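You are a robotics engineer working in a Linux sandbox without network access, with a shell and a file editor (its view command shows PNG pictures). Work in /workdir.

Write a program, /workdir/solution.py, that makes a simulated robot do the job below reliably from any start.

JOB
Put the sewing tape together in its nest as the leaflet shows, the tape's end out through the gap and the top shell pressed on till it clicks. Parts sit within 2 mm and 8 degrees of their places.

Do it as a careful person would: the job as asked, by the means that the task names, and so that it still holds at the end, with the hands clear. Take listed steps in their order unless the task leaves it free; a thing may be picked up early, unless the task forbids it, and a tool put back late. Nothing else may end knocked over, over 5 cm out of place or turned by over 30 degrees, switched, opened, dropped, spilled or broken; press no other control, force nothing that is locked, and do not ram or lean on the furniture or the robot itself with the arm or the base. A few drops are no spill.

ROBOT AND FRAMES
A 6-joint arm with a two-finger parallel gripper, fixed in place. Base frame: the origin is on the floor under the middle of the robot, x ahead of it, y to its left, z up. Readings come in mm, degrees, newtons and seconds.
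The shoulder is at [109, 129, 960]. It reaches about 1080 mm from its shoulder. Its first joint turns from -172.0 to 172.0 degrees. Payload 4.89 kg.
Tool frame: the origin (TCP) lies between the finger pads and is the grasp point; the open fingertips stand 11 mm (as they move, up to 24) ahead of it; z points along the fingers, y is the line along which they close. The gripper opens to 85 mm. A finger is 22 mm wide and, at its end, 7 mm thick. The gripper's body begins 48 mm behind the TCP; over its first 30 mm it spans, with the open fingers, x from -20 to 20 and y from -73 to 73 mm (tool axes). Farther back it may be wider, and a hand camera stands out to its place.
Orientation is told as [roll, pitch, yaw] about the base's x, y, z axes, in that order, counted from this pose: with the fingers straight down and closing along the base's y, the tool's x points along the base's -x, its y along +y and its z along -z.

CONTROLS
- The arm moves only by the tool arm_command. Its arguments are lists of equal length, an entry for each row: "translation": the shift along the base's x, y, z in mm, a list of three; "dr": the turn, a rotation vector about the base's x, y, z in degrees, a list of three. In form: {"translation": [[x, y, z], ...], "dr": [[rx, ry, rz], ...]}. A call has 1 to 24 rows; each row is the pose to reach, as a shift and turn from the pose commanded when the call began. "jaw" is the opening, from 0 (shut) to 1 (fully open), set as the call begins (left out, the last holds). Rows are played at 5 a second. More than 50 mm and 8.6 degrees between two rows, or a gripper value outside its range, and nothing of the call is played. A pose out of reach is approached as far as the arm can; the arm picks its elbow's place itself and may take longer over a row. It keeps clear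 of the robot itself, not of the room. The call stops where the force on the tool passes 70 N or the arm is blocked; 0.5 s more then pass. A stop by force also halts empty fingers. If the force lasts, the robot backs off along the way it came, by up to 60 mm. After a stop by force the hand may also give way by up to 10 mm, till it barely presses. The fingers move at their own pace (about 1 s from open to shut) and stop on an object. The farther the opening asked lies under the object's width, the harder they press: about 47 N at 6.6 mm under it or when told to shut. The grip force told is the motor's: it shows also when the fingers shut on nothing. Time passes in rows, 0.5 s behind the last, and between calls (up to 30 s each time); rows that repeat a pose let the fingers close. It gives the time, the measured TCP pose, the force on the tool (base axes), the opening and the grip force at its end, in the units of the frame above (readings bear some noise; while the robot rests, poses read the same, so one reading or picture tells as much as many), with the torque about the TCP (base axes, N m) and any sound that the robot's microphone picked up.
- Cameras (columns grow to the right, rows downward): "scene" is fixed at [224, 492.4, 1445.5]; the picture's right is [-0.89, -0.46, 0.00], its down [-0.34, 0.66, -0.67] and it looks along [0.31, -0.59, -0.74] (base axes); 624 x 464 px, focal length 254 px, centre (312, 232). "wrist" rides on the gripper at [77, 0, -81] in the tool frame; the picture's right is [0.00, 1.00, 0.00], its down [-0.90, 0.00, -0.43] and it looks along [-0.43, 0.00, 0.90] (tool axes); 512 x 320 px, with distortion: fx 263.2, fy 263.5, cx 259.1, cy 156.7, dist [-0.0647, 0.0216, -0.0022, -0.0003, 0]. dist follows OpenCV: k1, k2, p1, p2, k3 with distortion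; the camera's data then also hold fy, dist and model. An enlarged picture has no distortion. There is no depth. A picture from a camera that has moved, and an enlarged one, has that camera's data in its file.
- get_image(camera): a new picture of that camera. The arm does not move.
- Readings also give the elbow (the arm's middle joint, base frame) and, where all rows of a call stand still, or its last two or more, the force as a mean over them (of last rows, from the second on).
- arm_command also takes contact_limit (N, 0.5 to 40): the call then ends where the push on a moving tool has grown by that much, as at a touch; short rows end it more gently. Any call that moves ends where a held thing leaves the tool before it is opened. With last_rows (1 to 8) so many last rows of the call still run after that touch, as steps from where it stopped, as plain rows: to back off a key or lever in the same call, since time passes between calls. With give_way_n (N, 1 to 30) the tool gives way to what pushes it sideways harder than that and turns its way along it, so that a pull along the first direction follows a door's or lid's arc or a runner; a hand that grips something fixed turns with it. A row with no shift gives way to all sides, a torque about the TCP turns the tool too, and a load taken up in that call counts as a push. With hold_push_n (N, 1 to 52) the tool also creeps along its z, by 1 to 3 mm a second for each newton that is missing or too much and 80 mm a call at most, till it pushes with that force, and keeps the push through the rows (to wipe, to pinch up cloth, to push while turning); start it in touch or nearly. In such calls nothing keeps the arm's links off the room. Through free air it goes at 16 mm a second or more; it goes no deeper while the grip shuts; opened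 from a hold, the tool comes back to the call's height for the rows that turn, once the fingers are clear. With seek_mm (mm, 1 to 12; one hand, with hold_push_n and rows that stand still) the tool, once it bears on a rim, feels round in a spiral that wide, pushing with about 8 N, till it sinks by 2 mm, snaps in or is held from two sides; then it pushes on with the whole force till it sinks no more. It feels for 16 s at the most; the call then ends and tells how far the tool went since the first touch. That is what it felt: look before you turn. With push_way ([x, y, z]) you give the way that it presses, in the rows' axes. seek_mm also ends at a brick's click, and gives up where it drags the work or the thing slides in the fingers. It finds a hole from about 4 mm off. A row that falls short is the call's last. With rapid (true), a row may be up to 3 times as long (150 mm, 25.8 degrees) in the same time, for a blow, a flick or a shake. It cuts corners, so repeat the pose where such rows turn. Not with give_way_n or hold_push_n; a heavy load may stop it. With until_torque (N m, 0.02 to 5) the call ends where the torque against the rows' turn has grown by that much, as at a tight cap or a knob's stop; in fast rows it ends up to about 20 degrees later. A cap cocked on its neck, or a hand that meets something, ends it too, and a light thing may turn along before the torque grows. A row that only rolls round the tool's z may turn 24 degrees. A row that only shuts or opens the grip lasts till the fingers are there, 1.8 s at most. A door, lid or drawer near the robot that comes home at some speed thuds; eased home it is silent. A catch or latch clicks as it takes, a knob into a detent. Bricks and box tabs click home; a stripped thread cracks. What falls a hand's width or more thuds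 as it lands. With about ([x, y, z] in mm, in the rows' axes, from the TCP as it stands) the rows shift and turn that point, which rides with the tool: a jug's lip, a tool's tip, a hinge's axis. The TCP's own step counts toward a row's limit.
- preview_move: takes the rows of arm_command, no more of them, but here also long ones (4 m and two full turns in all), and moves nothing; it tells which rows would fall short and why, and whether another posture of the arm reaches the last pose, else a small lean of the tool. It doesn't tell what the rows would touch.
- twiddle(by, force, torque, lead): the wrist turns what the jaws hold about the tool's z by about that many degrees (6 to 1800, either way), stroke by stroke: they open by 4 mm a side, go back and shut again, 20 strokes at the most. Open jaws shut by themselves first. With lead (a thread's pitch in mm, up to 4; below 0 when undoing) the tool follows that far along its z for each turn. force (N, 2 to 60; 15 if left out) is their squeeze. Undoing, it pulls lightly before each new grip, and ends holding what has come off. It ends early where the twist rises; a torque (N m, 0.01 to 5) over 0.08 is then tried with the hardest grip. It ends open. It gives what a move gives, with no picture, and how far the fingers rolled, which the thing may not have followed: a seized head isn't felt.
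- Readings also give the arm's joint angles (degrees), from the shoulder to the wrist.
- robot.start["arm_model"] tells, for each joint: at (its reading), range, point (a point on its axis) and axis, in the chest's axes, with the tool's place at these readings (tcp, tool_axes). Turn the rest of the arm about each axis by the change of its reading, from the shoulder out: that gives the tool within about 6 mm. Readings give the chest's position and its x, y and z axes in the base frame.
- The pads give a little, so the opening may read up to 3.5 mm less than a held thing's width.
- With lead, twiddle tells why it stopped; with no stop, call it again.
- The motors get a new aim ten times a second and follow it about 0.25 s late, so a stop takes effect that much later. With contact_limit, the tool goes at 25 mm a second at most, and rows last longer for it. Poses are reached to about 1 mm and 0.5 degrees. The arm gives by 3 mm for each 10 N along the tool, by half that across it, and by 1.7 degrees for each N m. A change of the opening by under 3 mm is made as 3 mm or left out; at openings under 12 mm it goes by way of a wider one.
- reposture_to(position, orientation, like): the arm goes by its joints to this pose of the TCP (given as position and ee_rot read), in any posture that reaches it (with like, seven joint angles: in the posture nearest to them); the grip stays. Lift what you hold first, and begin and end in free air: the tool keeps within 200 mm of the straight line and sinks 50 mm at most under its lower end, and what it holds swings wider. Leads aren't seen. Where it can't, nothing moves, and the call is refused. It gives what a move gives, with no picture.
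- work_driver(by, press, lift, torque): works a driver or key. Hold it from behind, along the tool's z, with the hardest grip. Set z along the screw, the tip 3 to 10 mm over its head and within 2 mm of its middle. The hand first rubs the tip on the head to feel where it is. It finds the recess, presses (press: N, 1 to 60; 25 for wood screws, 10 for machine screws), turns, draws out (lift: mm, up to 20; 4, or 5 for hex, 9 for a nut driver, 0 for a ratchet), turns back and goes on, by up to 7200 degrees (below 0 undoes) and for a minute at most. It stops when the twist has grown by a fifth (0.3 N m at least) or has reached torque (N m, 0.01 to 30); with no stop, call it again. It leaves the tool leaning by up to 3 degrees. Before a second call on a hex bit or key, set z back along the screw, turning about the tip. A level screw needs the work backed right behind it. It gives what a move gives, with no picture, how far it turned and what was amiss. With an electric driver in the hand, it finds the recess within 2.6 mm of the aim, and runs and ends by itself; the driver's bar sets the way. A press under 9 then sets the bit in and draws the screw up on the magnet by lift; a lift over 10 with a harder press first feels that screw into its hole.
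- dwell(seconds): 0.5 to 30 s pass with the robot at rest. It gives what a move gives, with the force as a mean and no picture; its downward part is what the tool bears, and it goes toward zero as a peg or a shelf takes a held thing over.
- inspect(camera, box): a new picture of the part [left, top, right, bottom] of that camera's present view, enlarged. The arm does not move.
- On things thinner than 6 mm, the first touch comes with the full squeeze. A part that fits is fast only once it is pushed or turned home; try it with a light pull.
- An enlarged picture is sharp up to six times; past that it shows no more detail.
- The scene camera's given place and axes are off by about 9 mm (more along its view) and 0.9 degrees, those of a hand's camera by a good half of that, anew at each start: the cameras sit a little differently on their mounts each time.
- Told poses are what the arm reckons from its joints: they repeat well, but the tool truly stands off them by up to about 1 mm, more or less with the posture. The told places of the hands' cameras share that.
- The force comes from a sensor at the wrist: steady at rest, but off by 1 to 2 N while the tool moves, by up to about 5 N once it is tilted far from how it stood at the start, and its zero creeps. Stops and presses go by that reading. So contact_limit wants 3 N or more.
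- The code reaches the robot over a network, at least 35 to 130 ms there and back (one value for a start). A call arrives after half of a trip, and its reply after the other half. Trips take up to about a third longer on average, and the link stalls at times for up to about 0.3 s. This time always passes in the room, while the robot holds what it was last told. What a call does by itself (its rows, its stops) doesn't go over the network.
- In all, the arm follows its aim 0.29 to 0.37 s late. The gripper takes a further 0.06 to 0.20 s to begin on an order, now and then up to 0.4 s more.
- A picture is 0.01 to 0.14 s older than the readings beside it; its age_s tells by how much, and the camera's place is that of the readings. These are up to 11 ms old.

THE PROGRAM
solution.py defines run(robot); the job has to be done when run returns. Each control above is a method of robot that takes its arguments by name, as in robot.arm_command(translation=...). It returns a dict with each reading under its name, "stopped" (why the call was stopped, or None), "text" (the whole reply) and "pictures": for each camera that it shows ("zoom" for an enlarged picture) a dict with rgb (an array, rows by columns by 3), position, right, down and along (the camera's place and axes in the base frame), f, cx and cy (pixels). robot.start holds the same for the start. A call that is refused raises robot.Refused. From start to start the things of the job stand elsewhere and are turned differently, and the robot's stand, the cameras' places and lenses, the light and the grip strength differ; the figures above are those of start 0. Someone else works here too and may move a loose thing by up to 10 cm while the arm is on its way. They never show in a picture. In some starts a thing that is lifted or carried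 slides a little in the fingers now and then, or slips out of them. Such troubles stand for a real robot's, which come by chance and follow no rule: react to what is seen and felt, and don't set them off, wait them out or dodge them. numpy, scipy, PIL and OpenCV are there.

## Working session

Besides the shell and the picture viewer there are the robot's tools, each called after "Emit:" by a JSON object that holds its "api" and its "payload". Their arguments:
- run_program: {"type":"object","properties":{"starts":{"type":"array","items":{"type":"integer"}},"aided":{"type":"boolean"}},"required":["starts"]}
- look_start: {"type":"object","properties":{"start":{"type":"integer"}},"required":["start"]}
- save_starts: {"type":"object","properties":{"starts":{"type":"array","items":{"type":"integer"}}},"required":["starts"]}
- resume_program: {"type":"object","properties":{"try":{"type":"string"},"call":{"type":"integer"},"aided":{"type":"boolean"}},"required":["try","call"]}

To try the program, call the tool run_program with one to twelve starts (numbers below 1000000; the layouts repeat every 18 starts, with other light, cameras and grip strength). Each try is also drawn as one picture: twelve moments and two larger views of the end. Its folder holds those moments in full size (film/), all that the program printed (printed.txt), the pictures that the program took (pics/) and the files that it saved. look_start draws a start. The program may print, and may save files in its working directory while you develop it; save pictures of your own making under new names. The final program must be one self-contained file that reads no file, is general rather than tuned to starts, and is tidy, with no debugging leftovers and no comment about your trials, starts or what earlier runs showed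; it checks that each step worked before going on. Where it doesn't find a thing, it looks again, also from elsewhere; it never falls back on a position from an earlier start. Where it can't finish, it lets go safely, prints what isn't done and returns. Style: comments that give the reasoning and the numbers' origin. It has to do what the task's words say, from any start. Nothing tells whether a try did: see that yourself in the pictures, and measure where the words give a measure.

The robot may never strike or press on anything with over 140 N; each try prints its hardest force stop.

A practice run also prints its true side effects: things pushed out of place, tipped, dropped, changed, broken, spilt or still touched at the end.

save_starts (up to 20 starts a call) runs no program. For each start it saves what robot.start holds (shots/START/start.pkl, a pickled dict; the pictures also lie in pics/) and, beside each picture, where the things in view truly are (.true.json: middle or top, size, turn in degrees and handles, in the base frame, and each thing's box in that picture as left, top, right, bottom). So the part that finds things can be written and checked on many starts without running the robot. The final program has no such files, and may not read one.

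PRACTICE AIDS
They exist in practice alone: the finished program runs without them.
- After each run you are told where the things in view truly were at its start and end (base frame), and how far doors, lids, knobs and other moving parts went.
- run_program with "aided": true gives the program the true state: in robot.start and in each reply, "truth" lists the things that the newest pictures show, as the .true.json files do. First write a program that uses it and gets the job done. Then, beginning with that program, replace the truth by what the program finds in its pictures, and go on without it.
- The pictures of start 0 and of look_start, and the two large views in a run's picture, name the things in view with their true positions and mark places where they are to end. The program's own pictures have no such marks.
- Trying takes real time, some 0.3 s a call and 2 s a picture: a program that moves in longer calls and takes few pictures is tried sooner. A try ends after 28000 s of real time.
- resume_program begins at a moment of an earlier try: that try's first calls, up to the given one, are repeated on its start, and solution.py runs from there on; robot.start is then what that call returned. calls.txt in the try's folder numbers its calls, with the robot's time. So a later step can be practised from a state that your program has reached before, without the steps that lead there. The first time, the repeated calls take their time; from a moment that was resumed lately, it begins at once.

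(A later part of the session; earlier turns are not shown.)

Emit:
{"api": "run_program", "payload": {"starts": [1,14,6,11], "aided": true}}

```text
start 1: the program ran to its end; ended at 1912 s after 1171 calls; force stops 0; side effects: none; picture: runs/037_start1/film.png
truly, at the start (base frame, mm): lower tape shell middle [660.0, 48.0, 740.0], turned -105.0 degrees; spring drum middle [610.0, 148.0, 734.0], turned 63.0 degrees; tape spool middle [525.0, 178.0, 737.0], turned -96.0 degrees; brake ring middle [897.0, 128.0, 751.0], turned 34.0 degrees; button spring middle [642.0, 230.0, 733.0], turned -96.0 degrees; rewind button middle [515.0, 108.0, 735.0], turned 54.0 degrees; top tape shell middle [611.0, 285.0, 738.0], turned -80.0 degrees; small parts board middle [892.0, 90.0, 741.0], turned 34.0 degrees; sewing tape leaflet middle [767.0, 439.0, 863.0], turned 1.0 degrees
truly, at the end (base frame, mm): lower tape shell middle [711.0, 173.0, 752.0], turned 0.0 degrees; tape spool middle [711.0, 162.0, 751.0], turned 1.0 degrees; rewind button middle [711.0, 170.0, 765.0], turned 39.0 degrees; top tape shell middle [711.0, 170.0, 757.0], turned -2.0 degrees; small parts board middle [892.0, 90.0, 741.0], turned 34.0 degrees; sewing tape leaflet middle [767.0, 439.0, 863.0], turned 1.0 degrees; press ram middle [1127.0, 227.0, 797.0], turned 0.0 degrees
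row 9: the held thing left the tool; the commanded pose is now the measured one; trying again
[607] the arm stopped: stopped in row 10: the held thing left the tool; the commanded pose is now the measured one; trying again
[638] the arm stopped: stopped in row 10: the held thing left the tool; the commanded pose is now the measured one; trying again
[669] the arm stopped: stopped in row 9: the held thing left the tool; the commanded pose is now the measured one; trying again
[700] the arm stopped: stopped in row 10: the held thing left the tool; the commanded pose is now the measured one; trying again
[731] the arm stopped: stopped in row 10: the held thing left the tool; the commanded pose is now the measured one; trying again
[762] the arm stopped: stopped in row 10: the held thing left the tool; the commanded pose is now the measured one; trying again
[793] the arm stopped: stopped in row 9: the held thing left the tool; the commanded pose is now the measured one; trying again
[824] the arm stopped: stopped in row 10: the held thing left the tool; the commanded pose is now the measured one; trying again
[855] the arm stopped: stopped in row 10: the held thing left the tool; the commanded pose is now the measured one; trying again
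[886] the arm stopped: stopped in row 10: the held thing left the tool; the commanded pose is now the measured one; trying again
[917] the arm stopped: stopped in row 9: the held thing left the tool; the commanded pose is now the measured one; trying again
[948] the arm stopped: stopped in row 10: the held thing left the tool; the commanded pose is now the measured one; trying again
[979] the arm stopped: stopped in row 10: the held thing left the tool; the commanded pose is now the measured one; trying again
[1010] the arm stopped: stopped in row 10: the held thing left the tool; the commanded pose is now the measured one; trying again
[1041] the arm stopped: stopped in row 9: the held thing left the tool; the commanded pose is now the measured one; trying again
[1072] the arm stopped: stopped in row 10: the held thing left the tool; the commanded pose is now the measured one; trying again
[1103] the arm stopped: stopped in row 10: the held thing left the tool; the commanded pose is now the measured one; trying again
[1134] the arm stopped: stopped in row 8: the held thing left the tool; the commanded pose is now the measured one; trying again
[1170] The sewing tape is put together and its top shell has clicked.
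[1171] cpu 66

start 14: the program ran to its end; ended at 669 s after 431 calls; force stops 0; side effects: none; picture: runs/037_start14/film.png
truly, at the start (base frame, mm): lower tape shell middle [701.0, 27.0, 740.0], turned 111.0 degrees; spring drum middle [569.0, 122.0, 734.0], turned -97.0 degrees; tape spool middle [587.0, 259.0, 737.0], turned -9.0 degrees; brake ring middle [919.0, 185.0, 751.0], turned 11.0 degrees; rewind button middle [568.0, 6.0, 735.0], turned 97.0 degrees; top tape shell middle [669.0, 274.0, 738.0], turned 23.0 degrees
truly, at the end (base frame, mm): lower tape shell middle [711.0, 174.0, 752.0], turned 0.0 degrees; tape spool middle [711.0, 162.0, 751.0], turned 1.0 degrees; rewind button middle [711.0, 170.0, 765.0], turned 143.0 degrees; top tape shell middle [711.0, 170.0, 757.0], turned 0.0 degrees; small parts board middle [900.0, 152.0, 741.0], turned 11.0 degrees; sewing tape leaflet middle [684.0, 431.0, 863.0], turned -1.0 degrees; press ram middle [1127.0, 227.0, 797.0], turned 0.0 degrees
[377] the arm stopped: stopped in row 6: the held thing left the tool; the commanded pose is now the measured one; trying again
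[408] the arm stopped: stopped in row 10: the held thing left the tool; the commanded pose is now the measured one; trying again
[430] The sewing tape is put together and its top shell has clicked.
[431] cpu 58

start 6: the program ran to its end; ended at 790 s after 467 calls; force stops 0; side effects: none; picture: runs/037_start6/film.png
truly, at the start (base frame, mm): lower tape shell middle [573.0, 120.0, 740.0], turned 97.0 degrees; spring drum middle [593.0, 321.0, 734.0], turned 99.0 degrees; tape spool middle [574.0, 256.0, 737.0], turned 116.0 degrees; brake ring middle [974.0, 332.0, 751.0], turned -12.0 degrees; rewind button middle [869.0, 171.0, 735.0], turned 26.0 degrees; top tape shell middle [762.0, 182.0, 738.0], turned -102.0 degrees
truly, at the end (base frame, mm): lower tape shell middle [761.0, 273.0, 752.0], turned 0.0 degrees; tape spool middle [761.0, 262.0, 751.0], turned -1.0 degrees; rewind button middle [761.0, 270.0, 765.0], turned 41.0 degrees; top tape shell middle [761.0, 270.0, 757.0], turned 0.0 degrees; small parts board middle [944.0, 309.0, 741.0], turned -12.0 degrees; sewing tape leaflet middle [730.0, 535.0, 863.0], turned -10.0 degrees; press ram middle [1177.0, 327.0, 797.0], turned 0.0 degrees; eyelet die middle [1177.0, 265.0, 754.0], turned 0.0 degrees
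[98] the lower shell slipped out of the fingers; trying again
[164] the spring drum slipped out of the fingers; trying again
[177] the spring drum slipped out of the fingers; trying again
[318] the fingers met something beside the brake ring; trying again
[415] the top shell has slid in the fingers; trying again
[466] The sewing tape is put together and its top shell has clicked.
[467] cpu 82

start 11: the program ran to its end; ended at 1265 s after 774 calls; force stops 1, the hardest at 70 N; side effects: none; picture: runs/037_start11/film.png
truly, at the start (base frame, mm): lower tape shell middle [488.0, 75.0, 740.0], turned -164.0 degrees; spring drum middle [962.0, 272.0, 734.0], turned 64.0 degrees; tape spool middle [633.0, 132.0, 737.0], turned 28.0 degrees; rewind button middle [842.0, 190.0, 735.0], turned 70.0 degrees; top tape shell middle [650.0, -4.0, 738.0], turned -62.0 degrees
truly, at the end (base frame, mm): lower tape shell middle [760.0, 124.0, 752.0], turned 0.0 degrees; tape spool middle [761.0, 112.0, 751.0], turned 3.0 degrees; rewind button middle [760.0, 119.0, 765.0], turned 28.0 degrees; top tape shell middle [760.0, 120.0, 757.0], turned 1.0 degrees; small parts board middle [912.0, 31.0, 741.0], turned -4.0 degrees; sewing tape leaflet middle [689.0, 393.0, 863.0], turned -7.0 degrees; press ram middle [1177.0, 177.0, 797.0], turned 0.0 degrees
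truly, parts that move: light switch rocker turns from -7 (shut) to 7 (open) degrees: 7 at the start, 7 to 7 on the way, 7 at the end
[128] the fingers did not close on the spring drum; trying again
[140] the fingers did not close on the spring drum; trying again
[207] the brake ring cannot be fitted as it is held; trying again
[335] the arm stopped: stopped in row 7: the held thing left the tool; the commanded pose is now the measured one; trying again
[366] the arm stopped: stopped in row 10: the held thing left the tool; the commanded pose is now the measured one; trying again
[397] the arm stopped: stopped in row 10: the held thing left the tool; the commanded pose is now the measured one; trying again
[428] the arm stopped: stopped in row 10: the held thing left the tool; the commanded pose is now the measured one; trying again
[459] the arm stopped: stopped in row 10: the held thing left the tool; the commanded pose is now the measured one; trying again
[490] the arm stopped: stopped in row 10: the held thing left the tool; the commanded pose is now the measured one; trying again
[521] the arm stopped: stopped in row 10: the held thing left the tool; the commanded pose is now the measured one; trying again
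[552] the arm stopped: stopped in row 10: the held thing left the tool; the commanded pose is now the measured one; trying again
[583] the arm stopped: stopped in row 10: the held thing left the tool; the commanded pose is now the measured one; trying again
[614] the arm stopped: stopped in row 9: the held thing left the tool; the commanded pose is now the measured one; trying again
[645] the arm stopped: stopped in row 10: the held thing left the tool; the commanded pose is now the measured one; trying again
[676] the arm stopped: stopped in row 10: the held thing left the tool; the commanded pose is now the measured one; trying again
[707] the arm stopped: stopped in row 10: the held thing left the tool; the commanded pose is now the measured one; trying again
[738] the arm stopped: stopped in row 10: the held thing left the tool; the commanded pose is now the measured one; trying again
[773] The sewing tape is put together and its top shell has clicked.
[774] cpu 51
```

```bash
cd /workdir && dev/sum.py 037 | cut -c1-520
```

```text
037_start1 SURVEY cf0.88 dz0.17 
  97  shell: hold0.94 st0.93 in proud0.23 cf0.97 dz0.2 
  125 g drum: hold1.00 st0.90 st0.90 in proud-0.21 cf0.94 dz0.19 
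  153 spool: [154 the spool slipped out of the fingers] SURVEY cf0.97 dz0.17 
  190 spool: hold0.90 st0.98 st0.90 in proud0.23 cf0.66 dz0.0 
  217 e ring: hold0.88 st0.94 st0.69 in proud0.72 cf0.82 dz0.32 
  245 spring: hold0.73 st0.89 st0.66 in proud0.25 cf0.78 dz0.28 
  270 button: hold0.85 st0.89 in proud0.15 cf0.55 dz0.47 
  298  shell: hold0.71 st0.89 st0.81 in proud0.27 [328 the arm stopped: stopped in row 7: the held thing left the t] proud-0.88 [359 the arm stopped: stopped in row 10: the held thing left the ] proud-0.93 [390 the arm stopped: stopped in row 10: the held thing left the ] proud-0.93 [421 the arm stopped: stopped in row 10: the held thing left the ] proud-0.93 [452 the arm stopped: stopped in row 10: the held thing left the ] proud-0.83 [483 the arm stopped: stopped in row 10: the held thing left the ] proud-0.93 [5
037_start11 SURVEY cf0.79 dz0.34 
  98  shell: hold0.94 st0.94 in proud0.05 cf0.85 dz0.16 [128 the fingers did not close on the spring drum] cf0.88 dz0.36 [140 the fingers did not close on the spring drum] cf0.88 dz0.0 
  152 g drum: hold1.00 st0.90 st0.90 in proud-0.59 cf0.97 dz0.25 
  180 spool: hold0.92 st0.92 st0.68 in proud0.34 cf0.71 dz-0.0 
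  207 e ring: [207 the brake ring cannot be fitted as it is held] <207 set_aside> cf0.91 dz0.37 
  223 e ring: hold0.99 st0.89 st0.67 in proud0.84 cf0.56 dz0.09 
  251 spring: hold0.71 st0.90 st0.57 in proud-0.15 cf0.71 dz0.57 
  277 button: hold0.75 st0.93 in proud0.25 cf0.49 dz0.36 
  305  shell: hold0.92 st0.92 st0.72 in proud0.39 [335 the arm stopped: stopped in row 7: the held thing left the t] proud-1.01 [366 the arm stopped: stopped in row 10: the held thing left the ] proud-1.01 [397 the arm stopped: stopped in row 10: the held thing left the ] proud-0.91 [428 the arm stopped: stopped in row 10: the held thing left the ] proud-1.01 [459 the arm stopped: stopped in row 10: the held thing left the ] proud-0.91 [490 the arm stopped: stopped in row 10: the held thing left the ] proud-1.11 [5
037_start14 SURVEY SURVEY cf0.78 dz0.12 
  155  shell: hold0.72 st0.99 in proud-0.05 SURVEY cf0.90 dz-0.21 
  211 g drum: hold1.00 st0.92 st0.88 in proud-0.71 cf0.92 dz-0.21 
  239 spool: hold0.87 st0.97 st0.82 in proud0.04 cf0.72 dz0.0 
  266 e ring: hold0.86 st0.93 st0.65 in proud0.29 cf0.63 dz-0.09 
  294 spring: hold0.88 st0.83 st0.55 in proud-0.25 cf0.78 dz-0.03 
  319 button: hold0.80 st0.89 in proud0.05 cf0.81 dz0.36 
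  347  shell: hold0.81 st0.92 st0.86 in proud-0.21 [377 the arm stopped: stopped in row 6: the held thing left the t] proud-1.31 [408 the arm stopped: stopped in row 10: the held thing left the ] proud-1.11 NOCLICK proud-1.1 [430 The sewing tape is put together and its top shell has clicke]
037_start6 SURVEY cf0.81 dz0.29 
  97  shell: [98 the lower shell slipped out of the fingers] SURVEY cf0.88 dz0.39 
  135  shell: hold0.93 st0.93 in proud0.08 cf0.97 dz0.19 
  163 g drum: [164 the spring drum slipped out of the fingers] cf0.97 dz0.37 
  176 g drum: [177 the spring drum slipped out of the fingers] SURVEY cf0.90 dz0.39 
  216 g drum: hold0.98 st0.96 st0.97 in proud-0.4 cf0.97 dz0.37 
  244 spool: hold0.95 st0.93 st0.75 in proud0.41 cf0.56 dz-0.0 
  271 e ring: hold0.82 st0.51 st0.44 in SURVEY cf0.70 [318 the fingers met something beside the brake ring] cf0.70 dz0.28 
  330 e ring: hold0.76 st0.94 st0.68 in proud0.7 cf0.68 dz0.12 
  359 spring: hold0.64 st0.88 st0.58 in proud0.25 cf0.65 dz0.37 
  384 button: hold0.96 st0.94 in proud0.25 cf0.42 dz0.39 
  412  shell: hold0.56 [415 the top shell has slid in the fingers] <415 set_aside> cf0.84 dz0.39 
  431  shell: hold0.85 st0.94 st0.81 in proud0.18 click proud-1.04 [466 The sewing tape is put together and its top shell has clicke]
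```

```bash
cd /workdir && awk '/> insert top shell/{f=1} f' runs/037_start14/log.txt | cut -c1-200 | head -75
```

```text
[347] > insert top shell
      348 t=536.6 rows=11  -> [733.9, 212.3, 802.2] [0.1, 0.2, 60.8] F=[-1.1, 0.1, -1.4] gap=53.7 g=17.7  
[348] > see_hold
[350] #93 see_hold top shell [734.17 212.37 778.17] yaw -89.3 slant 0.4 match 0.81 ('| true', [734.0, 212.0, 785.0], [777.0, 793.0], 0.0, 0)
[350] > see_stack
[352] #94 see_stack lower shell [710.62 170.3  742.68] yaw -89.4 slant 0.0 match 0.92 ('| true', [710.0, 173.0, 752.0], [742.0, 763.0], -1.0, 0)
[352] #95 see_stack rewind button [711.03 170.36 760.7 ] yaw -89.4 slant 0.7 match 0.86 ('| true', [710.0, 170.0, 765.0], [760.0, 769.0], 143.0, 0)
      353 t=540.9 rows=6  -> [710.3, 170.3, 796.5] [0.1, 0.2, 60.8] F=[-0.5, 0.0, -1.5] gap=53.7 g=17.5  
[353] > sink
      354 t=546.2 rows=23 {'contact_limit': 3.5} -> [710.1, 170.4, 775.0] [0.1, 0.1, 60.8] F=[-1.0, 0.4, 1.1] gap=53.7 g=18.0  
[354] < sink True
      355 t=547.9 rows=4 {'jaw': 0.676} -> [710.4, 170.4, 774.2] [0.1, 0.1, 60.8] F=[-1.1, -0.2, -1.0] gap=58.1 g=0.0  
      356 t=550.0 rows=7  -> [709.9, 170.5, 801.9] [0.1, 0.1, 60.8] F=[-0.1, -1.1, -0.9] gap=58.1 g=0.1  
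   state 356
[356] > find top shell
      357 t=551.7 rows=5  -> [732.9, 224.3, 817.7] [0.0, 11.6, 60.7] F=[-1.6, -1.4, -0.2] gap=58.1 g=0.1  
[359] #96 rec1 top shell [710.63 170.79 750.37] yaw 0.0 slant 0.4 match 0.82 ('| true', [710.0, 170.0, 758.0], [750.0, 766.0], 0.0, 0)
[359] #97 rec1 top shell [710.61 170.77 750.28] yaw -89.3 slant 0.4 match 0.84 ('| true', [710.0, 170.0, 758.0], [750.0, 766.0], 0.0, 0)
[359] > looks_seated top shell
[359] > feel_seated top shell
[359] > feel_height
      360 t=554.1 rows=2  -> [733.2, 224.2, 820.7] [0.0, 11.6, 60.7] F=[-2.2, -0.1, -1.1] gap=58.1 g=0.1  
      361 t=556.6 rows=6 {'jaw': 0.318} -> [733.2, 224.3, 820.7] [0.0, 11.6, 60.7] F=[-2.2, -0.3, -1.2] gap=27.3 g=0.1  
      362 t=558.3 rows=5  -> [710.4, 171.3, 811.6] [-0.2, -0.1, 60.7] F=[-0.5, 0.0, -0.9] gap=27.3 g=0.1  
      363 t=561.5 rows=22 {'contact_limit': 3.5} -> [711.0, 170.7, 790.3] [-0.2, -0.1, 60.7] F=[-0.2, 0.0, 0.2] gap=27.3 g=0.1 stopped in row 13: the force on the tool changed b 
[363] < feel_height 766.46
[363] < feel_seated -0.21
[363] > close
[363] > press
      364 t=563.0 rows=4  -> [711.0, 170.7, 790.2] [-0.2, -0.1, 60.7] F=[-0.4, -0.4, 2.2] gap=27.3 g=0.3  
      365 t=564.6 rows=4  -> [711.1, 170.7, 790.1] [-0.2, -0.1, 60.7] F=[-0.6, -0.4, 4.5] gap=27.3 g=0.2  
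      366 t=566.2 rows=4  -> [711.4, 170.7, 790.0] [-0.2, -0.1, 60.7] F=[-0.8, -0.3, 6.6] gap=27.3 g=0.6  
      367 t=567.7 rows=4  -> [711.5, 170.6, 790.2] [-0.2, -0.1, 60.7] F=[-1.2, -0.6, 8.7] gap=27.3 g=0.2  
      368 t=569.2 rows=4  -> [711.2, 171.0, 790.1] [-0.4, -0.2, 60.7] F=[-0.3, -0.8, 10.3] gap=27.3 g=0.6  
      369 t=570.7 rows=4  -> [711.7, 170.9, 790.0] [-0.2, -0.2, 60.7] F=[-1.8, -0.5, 12.8] gap=27.3 g=0.0  
      370 t=572.2 rows=4  -> [711.8, 170.7, 789.9] [-0.3, -0.3, 60.7] F=[-1.5, 0.0, 14.8] gap=27.3 g=0.6  
      371 t=573.7 rows=4  -> [711.6, 171.0, 789.9] [-0.4, -0.2, 60.7] F=[-1.8, -1.1, 16.7] gap=27.5 g=1.9  
      372 t=575.1 rows=4  -> [711.8, 170.7, 789.8] [-0.3, -0.3, 60.7] F=[-2.0, -0.3, 18.9] gap=27.5 g=1.5  
      373 t=576.7 rows=4  -> [711.8, 170.7, 789.8] [-0.3, -0.3, 60.7] F=[-2.1, -0.5, 19.0] gap=27.5 g=1.6  
      374 t=578.2 rows=4  -> [711.7, 171.0, 789.7] [-0.3, -0.2, 60.7] F=[-2.9, -1.3, 21.0] gap=27.5 g=1.7  
      375 t=579.7 rows=4  -> [712.0, 170.8, 789.5] [-0.3, -0.3, 60.7] F=[-3.0, -0.3, 23.2] gap=28.1 g=3.2  
      376 t=581.2 rows=4  -> [710.9, 170.9, 789.0] [0.0, 0.0, 60.7] F=[-6.3, -1.7, 25.2] gap=25.7 g=8.7  snap
      377 t=582.8 rows=7  -> [710.9, 171.3, 797.1] [0.0, 0.1, 60.6] F=[-0.2, 0.3, -0.7] gap=27.3 g=0.2 stopped in row 6: the held thing left the tool; th 
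[377] ! press: the arm stopped: stopped in row 6: the held thing left the tool; the commanded pose is now the measured one
[377] ! close: the arm stopped: stopped in row 6: the held thing left the tool; the commanded pose is now the measured one
[377] PRINT the arm stopped: stopped in row 6: the held thing left the tool; the commanded pose is now the measured one; trying again
   state 377
[377] > find top shell
      378 t=584.5 rows=5  -> [733.5, 225.3, 816.8] [0.0, 11.7, 60.7] F=[-0.6, -1.1, -0.5] gap=27.3 g=0.0  
[380] #98 rec1 top shell [711.6  170.89 748.82] yaw 0.0 slant 0.4 match 0.77 ('| true', [711.0, 170.0, 757.0], [749.0, 765.0], 0.0, 0)
[380] #99 rec1 top shell [711.61 170.91 749.19] yaw -89.4 slant 0.4 match 0.78 ('| true', [711.0, 170.0, 757.0], [749.0, 765.0], 0.0, 0)
[380] > looks_seated top shell
[380] > feel_seated top shell
[380] > feel_height
      381 t=587.5 rows=5  -> [709.9, 171.1, 812.0] [0.0, -0.1, 60.7] F=[0.2, -0.1, 0.2] gap=27.3 g=0.0  
      382 t=590.9 rows=22 {'contact_limit': 3.5} -> [710.9, 170.7, 789.2] [0.1, -0.1, 60.7] F=[0.0, -0.1, 0.4] gap=27.3 g=0.0 stopped in row 14: the force on the tool changed b 
[382] < feel_height 765.36
[382] < feel_seated -1.31
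[382] > close
[382] > press
      383 t=592.4 rows=4  -> [710.9, 170.7, 789.1] [0.0, -0.1, 60.7] F=[-0.4, -0.3, 2.2] gap=27.3 g=0.0  
      384 t=593.9 rows=4  -> [710.9, 170.7, 789.0] [0.0, -0.1, 60.7] F=[-0.9, -0.4, 4.4] gap=27.3 g=0.4  
      385 t=595.4 rows=4  -> [711.0, 170.7, 789.0] [0.1, -0.1, 60.7] F=[-1.5, -0.5, 6.6] gap=27.3 g=0.4  
      386 t=597.0 rows=4  -> [711.0, 170.6, 788.9] [0.1, -0.1, 60.7] F=[-2.2, -0.6, 8.8] gap=27.3 g=0.1  
      387 t=598.5 rows=4  -> [711.1, 170.6, 788.8] [0.1, -0.1, 60.7] F=[-2.8, -0.6, 11.0] gap=27.3 g=1.1  
      388 t=600.0 rows=4  -> [711.1, 170.5, 788.8] [0.1, -0.1, 60.7] F=[-3.2, -0.9, 13.3] gap=27.5 g=1.5  
      389 t=601.5 rows=4  -> [711.2, 170.5, 788.7] [0.1, -0.1, 60.7] F=[-4.0, -0.7, 15.5] gap=27.5 g=2.5  
      390 t=603.0 rows=4  -> [711.1, 170.4, 788.5] [0.1, -0.2, 60.7] F=[-4.6, -0.8, 17.5] gap=28.1 g=2.5  
      391 t=604.5 rows=4  -> [711.1, 170.4, 788.5] [0.1, -0.2, 60.7] F=[-4.7, -0.9, 17.9] gap=28.1 g=3.1  
      392 t=606.0 rows=4  -> [711.1, 170.4, 788.5] [0.2, -0.2, 60.7] F=[-5.1, -1.2, 19.9] gap=28.1 g=3.3  
      393 t=607.5 rows=4  -> [711.4, 170.3, 788.7] [0.1, -0.3, 60.8] F=[-5.4, -1.2, 22.2] gap=24.8 g=6.7  
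      394 t=608.9 rows=4  -> [711.3, 170.4, 788.6] [0.0, -0.3, 60.7] F=[-4.0, -2.4, 25.3] gap=24.8 g=6.7  
      395 t=610.4 rows=4  -> [711.3, 170.3, 788.6] [0.0, -0.4, 60.8] F=[-5.0, -0.5, 27.6] gap=24.8 g=6.9  
      396 t=611.9 rows=4  -> [711.3, 170.4, 788.6] [0.0, -0.3, 60.7] F=[-5.0, -2.5, 29.7] gap=24.8 g=7.2  
      397 t=613.4 rows=4  -> [711.3, 170.4, 788.6] [0.0, -0.3, 60.8] F=[-5.1, -2.5, 29.7] gap=24.8 g=6.5  
```

```bash
cd /workdir && ls src dev runs | head -100 && wc -l src/*.py && cat build.sh
```

```text
dev:
cal0.pkl
cfg.py
common.py
dims.py
fit0.py
hook.py
load.py
main.py
mont.py
ortho.py
probe1.py
probe10.py
probe11.py
probe12.py
probe13.py
probe14.py
probe15.py
probe2.py
probe3.py
probe4.py
probe5.py
probe6.py
probe7.py
probe8.py
probe9.py
run_aided.py
setup.py
sum.py

runs:
002_start0
003_start0
004_start0
005_start0
005_start1
005_start2
005_start3
005_start4
005_start5
005_start6
005_start7
005_start8
006_start10
006_start11
006_start12
006_start13
006_start14
006_start15
006_start16
006_start17
006_start4
006_start7
006_start9
007_start0
008_start7
009_start1
010_start1
011_start1
012_start1
013_start1
013_start14
013_start16
013_start17
014_start14
015_start17
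016_start17
017_start13
017_start3
017_start7
017_start9
018_start13
019_start7
020_start13
021_start13
022_start13
023_start13
024_start13
025_start13
026_start13
027_start13
028_start13
029_start13
030_start13
031_start18
031_start19
031_start20
031_start21
031_start22
031_start23
031_start24
031_start25
031_start26
032_start27
032_start28
032_start29
032_start30
032_start31
032_start32
032_start33
  115 src/a_geometry.py
  122 src/b_things.py
  148 src/c_arm.py
  263 src/d_vision.py
  106 src/e_survey.py
   75 src/f_eye.py
  134 src/g_bench.py
  196 src/h_finder.py
  200 src/i_handler.py
  121 src/j_fitter.py
  108 src/k_wedge.py
  108 src/l_job.py
 1696 total
#!/bin/bash
# build.sh [dev files...]
cd /workdir; cat src/[a-z]_*.py "$@" > solution.py; python3 -m py_compile solution.py
```

```bash
cd /workdir && cat src/a_*.py src/b_*.py src/c_*.py
```

```text
"""Put the sewing tape together in its nest, in the order of the leaflet.

The hand camera is first calibrated on the nest. Each part is then found in a
survey of the bench, measured from two close views by fitting its outline,
gripped where the fingers have room, measured again in the hand, lowered under
force control and checked in its seat. Units: mm, degrees, newtons.
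"""
import copy
from dataclasses import dataclass, field

import cv2
import numpy as np
from scipy.optimize import least_squares
from scipy.spatial.transform import Rotation

UP = np.array([0.0, 0.0, 1.0])


class Trouble(Exception):
    """A step did not work; it may be tried again."""


class GiveUp(Exception):
    """The job cannot be finished."""


# ---------------------------------------------------------------- geometry
# A pose is a 4 x 4 matrix. A part's frame has its origin in the middle of its
# foot, z along its axis and, if it is keyed, x toward the tape's gap.

def pose(position=(0, 0, 0), turn=(0, 0, 0)):
    """The pose with this position and rotation vector."""
    result = np.eye(4)
    result[:3, :3] = Rotation.from_rotvec(turn, degrees=True).as_matrix()
    result[:3, 3] = position
    return result


def spin(angle):
    return pose(turn=(0, 0, angle))


def pitch(angle):
    return pose(turn=(0, angle, 0))


def shifted(frame, shift):
    return pose(shift) @ frame


def inverse(frame):
    return np.linalg.inv(frame)


def transform(frame, points):
    return np.asarray(points, float) @ frame[:3, :3].T + frame[:3, 3]


def rotation_vector(matrix):
    return Rotation.from_matrix(matrix[:3, :3]).as_rotvec(degrees=True)


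def wrap(angle):
    return (angle + 180.0) % 360.0 - 180.0


def heading(vector):
    return np.degrees(np.arctan2(vector[1], vector[0]))


def direction(angle):
    angle = np.radians(angle)
    return np.stack([np.cos(angle), np.sin(angle), np.zeros_like(angle)], -1)


def slant(frame):
    """The angle between a part's axis and the vertical."""
    return np.degrees(np.arccos(np.clip(frame[2, 2], -1, 1)))


def levelled(frame):
    return pose(frame[:3, 3]) @ spin(heading(frame[:3, 0]))


def apart(a, b):
    """The level distance between two poses."""
    return float(np.hypot(*(a[:2, 3] - b[:2, 3])))


def turned_about(frame, point, turn):
    """The pose after a turn (a rotation vector in the base's axes) about a point."""
    return pose(point, turn) @ shifted(frame, -np.asarray(point, float))


def grid(xs, ys, z=0.0):
    x, y = np.meshgrid(xs, ys)
    return np.stack([x, y, np.full(x.shape, float(z))], -1)


def level_shifts(reach, step):
    steps = np.arange(-reach, reach + step / 2, step)
    return grid(steps, steps).reshape(-1, 3)


def disc(radius, z, hole=0.0, step=2.0):
    """Points that fill a level disc or ring, its rims included."""
    rings = [direction(np.linspace(0, 360, int(2 * np.pi * r / step) + 1, endpoint=False)) * r
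             for r in np.linspace(hole, radius, int((radius - hole) / step) + 2)]
    return np.vstack(rings) + UP * z


def slab(length, width, z, step=2.5):
    """Points that fill a level rectangle, its rim included."""
    xs, ys = (np.linspace(-s / 2, s / 2, int(s / step) + 2) for s in (length, width))
    return grid(xs, ys, z).reshape(-1, 3)


# ---------------------------------------------------------------- the things
# All sizes were measured in calibrated, enlarged pictures of the things.

@dataclass
class Outline:
    """Samples of a thing's edges. Each sample has three candidate points; the one
    that stands out farthest along the sample's normal is the edge in a picture."""
    colour: str             # the picture channel in which the edges show
    points: np.ndarray
    normals: np.ndarray
    sides: np.ndarray       # 1 or -1 for an edge that shows only from above or below

    def __add__(self, other):
        return Outline(self.colour, np.vstack([self.points, other.points]),
                       np.vstack([self.normals, other.normals]), np.r_[self.sides, other.sides])

    def thinned(self, stride):
        return Outline(self.colour, self.points[::stride], self.normals[::stride], self.sides[::stride])


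def rim(colour, profile, hole=False, side=0, angles=range(0, 360, 5)):
    """The outline of a round wall, given as up to three (radius, height) corners."""
    out = direction(np.array(angles, float))
    points = np.stack([out * r + UP * z for r, z in (profile * 3)[:3]], 1)
    return Outline(colour, points, -out if hole else out, np.full(len(out), side))


def spring_wire():
    """Five coils of radius 4.09 with a lead of 1.7, closed flat at both ends."""
    angles = np.arange(-900, 900, 12.5)
    outline = rim('wire', [(4.09, 3.4)], angles=angles)
    outline.points += UP * np.clip(1.7 * angles / 360, -3, 3)[:, None, None]
    return outline


def nest_arc(first, last):
    """One of the nest's arcs: radii 27.3 to 34, 3.9 high, chamfered inside."""
    angles = np.arange(first + 4, last - 3.9, 2.0)
    outline = (rim('dark', [(34, 0), (34, 3.9)], angles=angles)
               + rim('dark', [(27.3, 0), (27.3, 2.6), (28.6, 3.9)], hole=True, angles=angles))
    for angle, facing in ((first, first - 90), (last, last + 90)):
        for radius in (30, 31, 32, 33):
            end = rim('dark', [(radius, 0), (radius, 3.9)], angles=[angle])
            end.normals[:] = direction(facing)
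            outline += end
    return outline


# The nest's frame lies on its plate, x toward the wide gap for the tape. The
# eyelet goes into the narrow gap on the other side.
NEST_ARCS = ((30, 58), (-58, -30), (122, 170), (-170, -122))
NEST_OUTLINE = sum((nest_arc(*arc) for arc in NEST_ARCS[1:]), nest_arc(*NEST_ARCS[0]))
NEST_ARC_TOPS = np.vstack([direction(np.arange(a, b + 1, 2.0)) * r + UP * 3.9
                           for a, b in NEST_ARCS for r in (27.5, 29.5, 32, 34)])
PLATE_SIZE = np.array([102.0, 110.0])
PLATE_HEIGHT = 12.0
PLATE_BOLTS = np.array([(x, y, 0.0) for x in (-40, 40) for y in (-44, 44)])
NEST_FITTINGS = np.vstack([NEST_ARC_TOPS] + [disc(r, z) + bolt for bolt in PLATE_BOLTS
                                             for r, z in ((6.5, 1.2), (5.2, 6))])
NEST_SURFACE = np.vstack([slab(*PLATE_SIZE, 0), NEST_FITTINGS])
LEAFLET_WIDTH, LEAFLET_LENGTH, LEAFLET_SLOPE = 420.0, 330.0, 54.0


@dataclass(eq=False)
class Part:
    name: str
    outline: Outline
    tiers: tuple            # (radius, height, bore) of the tubes that it is made of
    width: float            # across the wall that the fingers take
    tips: tuple             # the fingertips' heights over its foot for a grip, best first
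    seat: float             # its foot's height over the nest's plate when it is in place
    probe: tuple            # an opening, and the height over its foot that such fingers touch
    tumbles: tuple = (90,)  # the slants at which it can rest when it has fallen over
    keyed: bool = False     # whether its turn about its axis matters
    extra: np.ndarray = field(default_factory=lambda: np.zeros((0, 3)))

    @property
    def radius(self):
        return max(tier[0] for tier in self.tiers)

    @property
    def height(self):
        return max(tier[1] for tier in self.tiers)

    @property
    def span(self):
        """The size of a picture that shows it whole."""
        return 2 * np.hypot(*self.surface().T[:2]).max() + 14

    def surface(self):
        return np.vstack([disc(*tier) for tier in self.tiers] + [disc(self.radius, 0, self.radius), self.extra])

    def middle(self, frame):
        return transform(frame, UP * self.height / 2)


LOWER = Part('lower shell', rim('red', [(26.8, 0.3), (27, 7), (24.6, 9)]),
             ((27, 7, 24.9), (24.9, 9, 23.3), (23.3, 2), (2.9, 21)),
             54, (1.5, 4.3), 0.0, (44, 9), (), True, slab(8, 7.6, 6) + (-31, 0, 0))
DRUM = Part('spring drum', rim('dark', [(9.95, 0.6), (9.95, 7.1), (9.2, 8)]),
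            ((10, 8),), 20, (2.8, 4.5), 2.0, (9, 8))
SPOOL = Part('spool', rim('white', [(22.55, 0.3), (22.55, 10.7)]) + rim('white', [(3.3, 14)], True, 1),
             ((22.5, 10.7), (12, 14)), 45, (6, 8), 2.0, (30, 10.7), (), True,
             slab(16, 4, 10) + (30.5, 0, 0))
RING = Part('brake ring', rim('green', [(17.7, 0), (17.7, 4)])
            + rim('green', [(12.4, 0.8), (12.4, 3.2), (13.1, 4)], True),
            ((17.7, 4),), 35.4, (-1, 0.9, 2), 12.7, (27, 4), ())
SPRING = Part('button spring', spring_wire(),
              ((4.3, 6.7),), 8.4, (1.2, 3), 16.0, (0, 6.7))
BUTTON = Part('rewind button', rim('white', [(10, 0.2), (10, 1.6), (6.1, 9)])
              + rim('white', [(6.05, 9)], side=1) + rim('white', [(4.7, 0)], True, -1),
              ((10, 1.6), (7, 9)), 14, (2.5, 4.5), 18.0, (0, 9), (114, 180))
TOP = Part('top shell', rim('red', [(27, 0.3), (27, 14.6), (26.3, 15.3)]) + rim('red', [(7.35, 16.1)], True),
           ((27, 16),), 54, (4, 7), 8.0, (27, 16), (), True)
STEPS = (LOWER, DRUM, SPOOL, RING, SPRING, BUTTON, TOP)

# From afar the spring shows best by the dark inside its coils, and a button that
# sticks in the top shell shows only its cap.
SPRING_BORE = rim('bright', [(3.75, 0.4), (3.75, 6.4)], True)
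BUTTON_CAP = rim('bright', [(6.6, 4.5), (6.05, 9)])


# ---------------------------------------------------------------- the arm

FINGERS_DOWN = np.diag([-1.0, 1.0, -1.0, 1.0])
FULL_OPENING = 85.0
TOUCH = 3.5     # N: just above the force reading's error in motion


def tool_pose(yaw, lean=0.0, position=(0, 0, 0)):
    """The tool turned by yaw and leaning about its closing line; a positive
    lean raises the camera."""
    return pose(position) @ spin(yaw) @ pitch(lean) @ FINGERS_DOWN


def fingertip(gap):
    """How far the fingertips stand ahead of the TCP: they swing on links of 57 mm.
    The numbers fit the heights at which they touch a flat top."""
    return 10.8 + 57.15 * (np.sqrt(1 - (gap / 114.3 - 0.095) ** 2) - 0.7615)


def hand_boxes(gap):
    """The hand as boxes (low and high corners) in the tool frame, from side views."""
    tip, half = fingertip(gap), gap / 2
    finger = [((-11, half, tip - 38), (11, half + 7.3, tip)),           # pad
              ((-8, half, tip - 40), (8, half + 13.5, tip - 6)),        # its backing
              ((-15, half, tip - 60), (15, half + 33, tip - 30))]       # links
    other = [((lo[0], -hi[1], lo[2]), (hi[0], -lo[1], hi[2])) for lo, hi in finger]
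    rest = [((-20, -75, -100), (20, 75, -45)),                          # palm
            ((-40, -40, -200), (40, 40, -92)),                          # body
            ((-60, -60, -300), (60, 60, -190)),                         # wrist
            ((35, -18, -122), (100, 18, -76)),                          # camera
            ((-56, -18, -122), (-30, 18, -76))]                         # box opposite it
    return np.array(finger + other + rest, float)


def box_corners(boxes):
    picks = np.array([(i, j, k) for i in (0, 1) for j in (0, 1) for k in (0, 1)])
    return boxes[:, picks, np.arange(3)]


def posture(tool):
    """The first joint, the last joint and the wrist's place (out and up from the
    shoulder) at a tool pose. The lengths are those of the robot's arm model."""
    wrist = tool[:3, 3] - 242 * tool[:3, 2] - (60, 0, 960)
    first = heading(wrist) - np.degrees(np.arcsin(134 / max(np.hypot(*wrist[:2]), 134)))
    link = np.cross(tool[:3, 2], direction(first + 90))
    link /= np.linalg.norm(link)
    wrist = wrist - 100 * link
    last = heading((-link @ tool[:3, 0], link @ tool[:3, 1]))
    return first, last, (wrist @ direction(first), wrist[2])


def reachable(tool):
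    """The stretched arm spans 817 mm and the last joint ends at 175 degrees. The
    wrist has to stay well above the fingers, or it would meet the bench."""
    _, last, (out, up) = posture(tool)
    return np.hypot(out, up) < 810 and abs(last) < 166 and 960 + up > tool[2, 3] + 80


def yaw_and_lean(tool):
    """The tool's orientation as a yaw, on the side that the last joint can turn
    through, followed by a rotation vector that is level."""
    x, y, z, w = Rotation.from_matrix((tool @ FINGERS_DOWN)[:3, :3]).as_quat()
    first, last, _ = posture(tool)
    yaw = first - last + wrap(2 * np.degrees(np.arctan2(z, w)) - first + last)
    return np.r_[yaw, rotation_vector(spin(-yaw) @ tool @ FINGERS_DOWN)]


def path(start, goal, step, turn_step=8.0):
    """Poses that lead from start to goal in a straight line."""
    a, b = yaw_and_lean(start), yaw_and_lean(goal)
    shift = goal[:3, 3] - start[:3, 3]
    count = int(max(np.linalg.norm(shift) / step, np.linalg.norm(b - a) / turn_step)) + 1
    poses = []
    for share in np.arange(1, count + 1) / count:
        angles = a + (b - a) * share
        poses.append(pose(start[:3, 3] + shift * share) @ spin(angles[0])
                     @ pose(turn=angles[1:]) @ FINGERS_DOWN)
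    return poses


def blend(a, b, share):
    """The pose that lies this share of the way from a to b."""
    result = pose(turn=share * rotation_vector(b @ inverse(a))) @ a
    result[:3, 3] = a[:3, 3] + share * (b[:3, 3] - a[:3, 3])
    return result


class Arm:
    """Moves the tool to poses in the base frame and keeps the last readings.
    tool is the measured pose, aim the commanded one that the rows count from."""

    def __init__(self, robot):
        self.robot = robot
        self.read(robot.start)
        self.aim = self.tool

    def read(self, reply):
        self.tool = pose(reply['position'])
        self.tool[:3, :3] = Rotation.from_euler('xyz', reply['ee_rot'], degrees=True).as_matrix()
        self.tool = self.tool @ FINGERS_DOWN
        self.force = np.array(reply['ft_force'], float)
        self.gap, self.squeeze = reply['finger_gap'], reply['finger_force']
        self.heard = str(reply.get('heard') or '')
        return reply['stopped']

    def play(self, poses, **options):
        """Run through the poses; returns why the arm stopped early, or None."""
        for first in range(0, len(poses), 24):
            rows, start = poses[first:first + 24], self.aim
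            stopped = self.read(self.robot.arm_command(
                translation=[(row[:3, 3] - start[:3, 3]).tolist() for row in rows],
                dr=[rotation_vector(row @ inverse(start)).tolist() for row in rows], **options))
            self.aim = rows[-1]
            if stopped:
                self.aim = self.tool
                if 'as far along' in stopped:
                    # A touch leaves the aim on the line of the rows.
                    line = rows[-1][:3, 3] - start[:3, 3]
                    self.aim = blend(start, rows[-1], (self.tool - start)[:3, 3] @ line / (line @ line))
                return stopped
        if np.linalg.norm(self.force) < 2:
            # Joint friction scatters the reading by 0.5 mm, so it corrects the aim only in part.
            self.aim = blend(self.aim, self.tool, 0.25)
        return None

    def move(self, goal, step=30.0, **options):
        return self.play(path(self.aim, goal, step) + [goal], **options)

    def shift(self, shift, step=30.0, **options):
        return self.move(shifted(self.aim, shift), step, **options)

    def nudge(self, shift):
        """A small step; the still rows behind it give a mean of the force."""
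        return self.play([shifted(self.aim, shift)] * 4)

    def feel(self, shift, limit=TOUCH, step=1.0):
        """Go along a line to its end, or until the force has grown by limit."""
        return self.play(path(self.aim, shifted(self.aim, shift), step), contact_limit=limit)

    def grip(self, gap):
        """Set the opening; the still rows give the fingers time for their stroke."""
        rows = 4 + int(abs(gap - self.gap) / 15)
        return self.play([self.aim] * rows, jaw=float(np.clip(gap / FULL_OPENING, 0, 1)))

    def rest(self, seconds=0.5):
        return self.read(self.robot.dwell(seconds=seconds))
```

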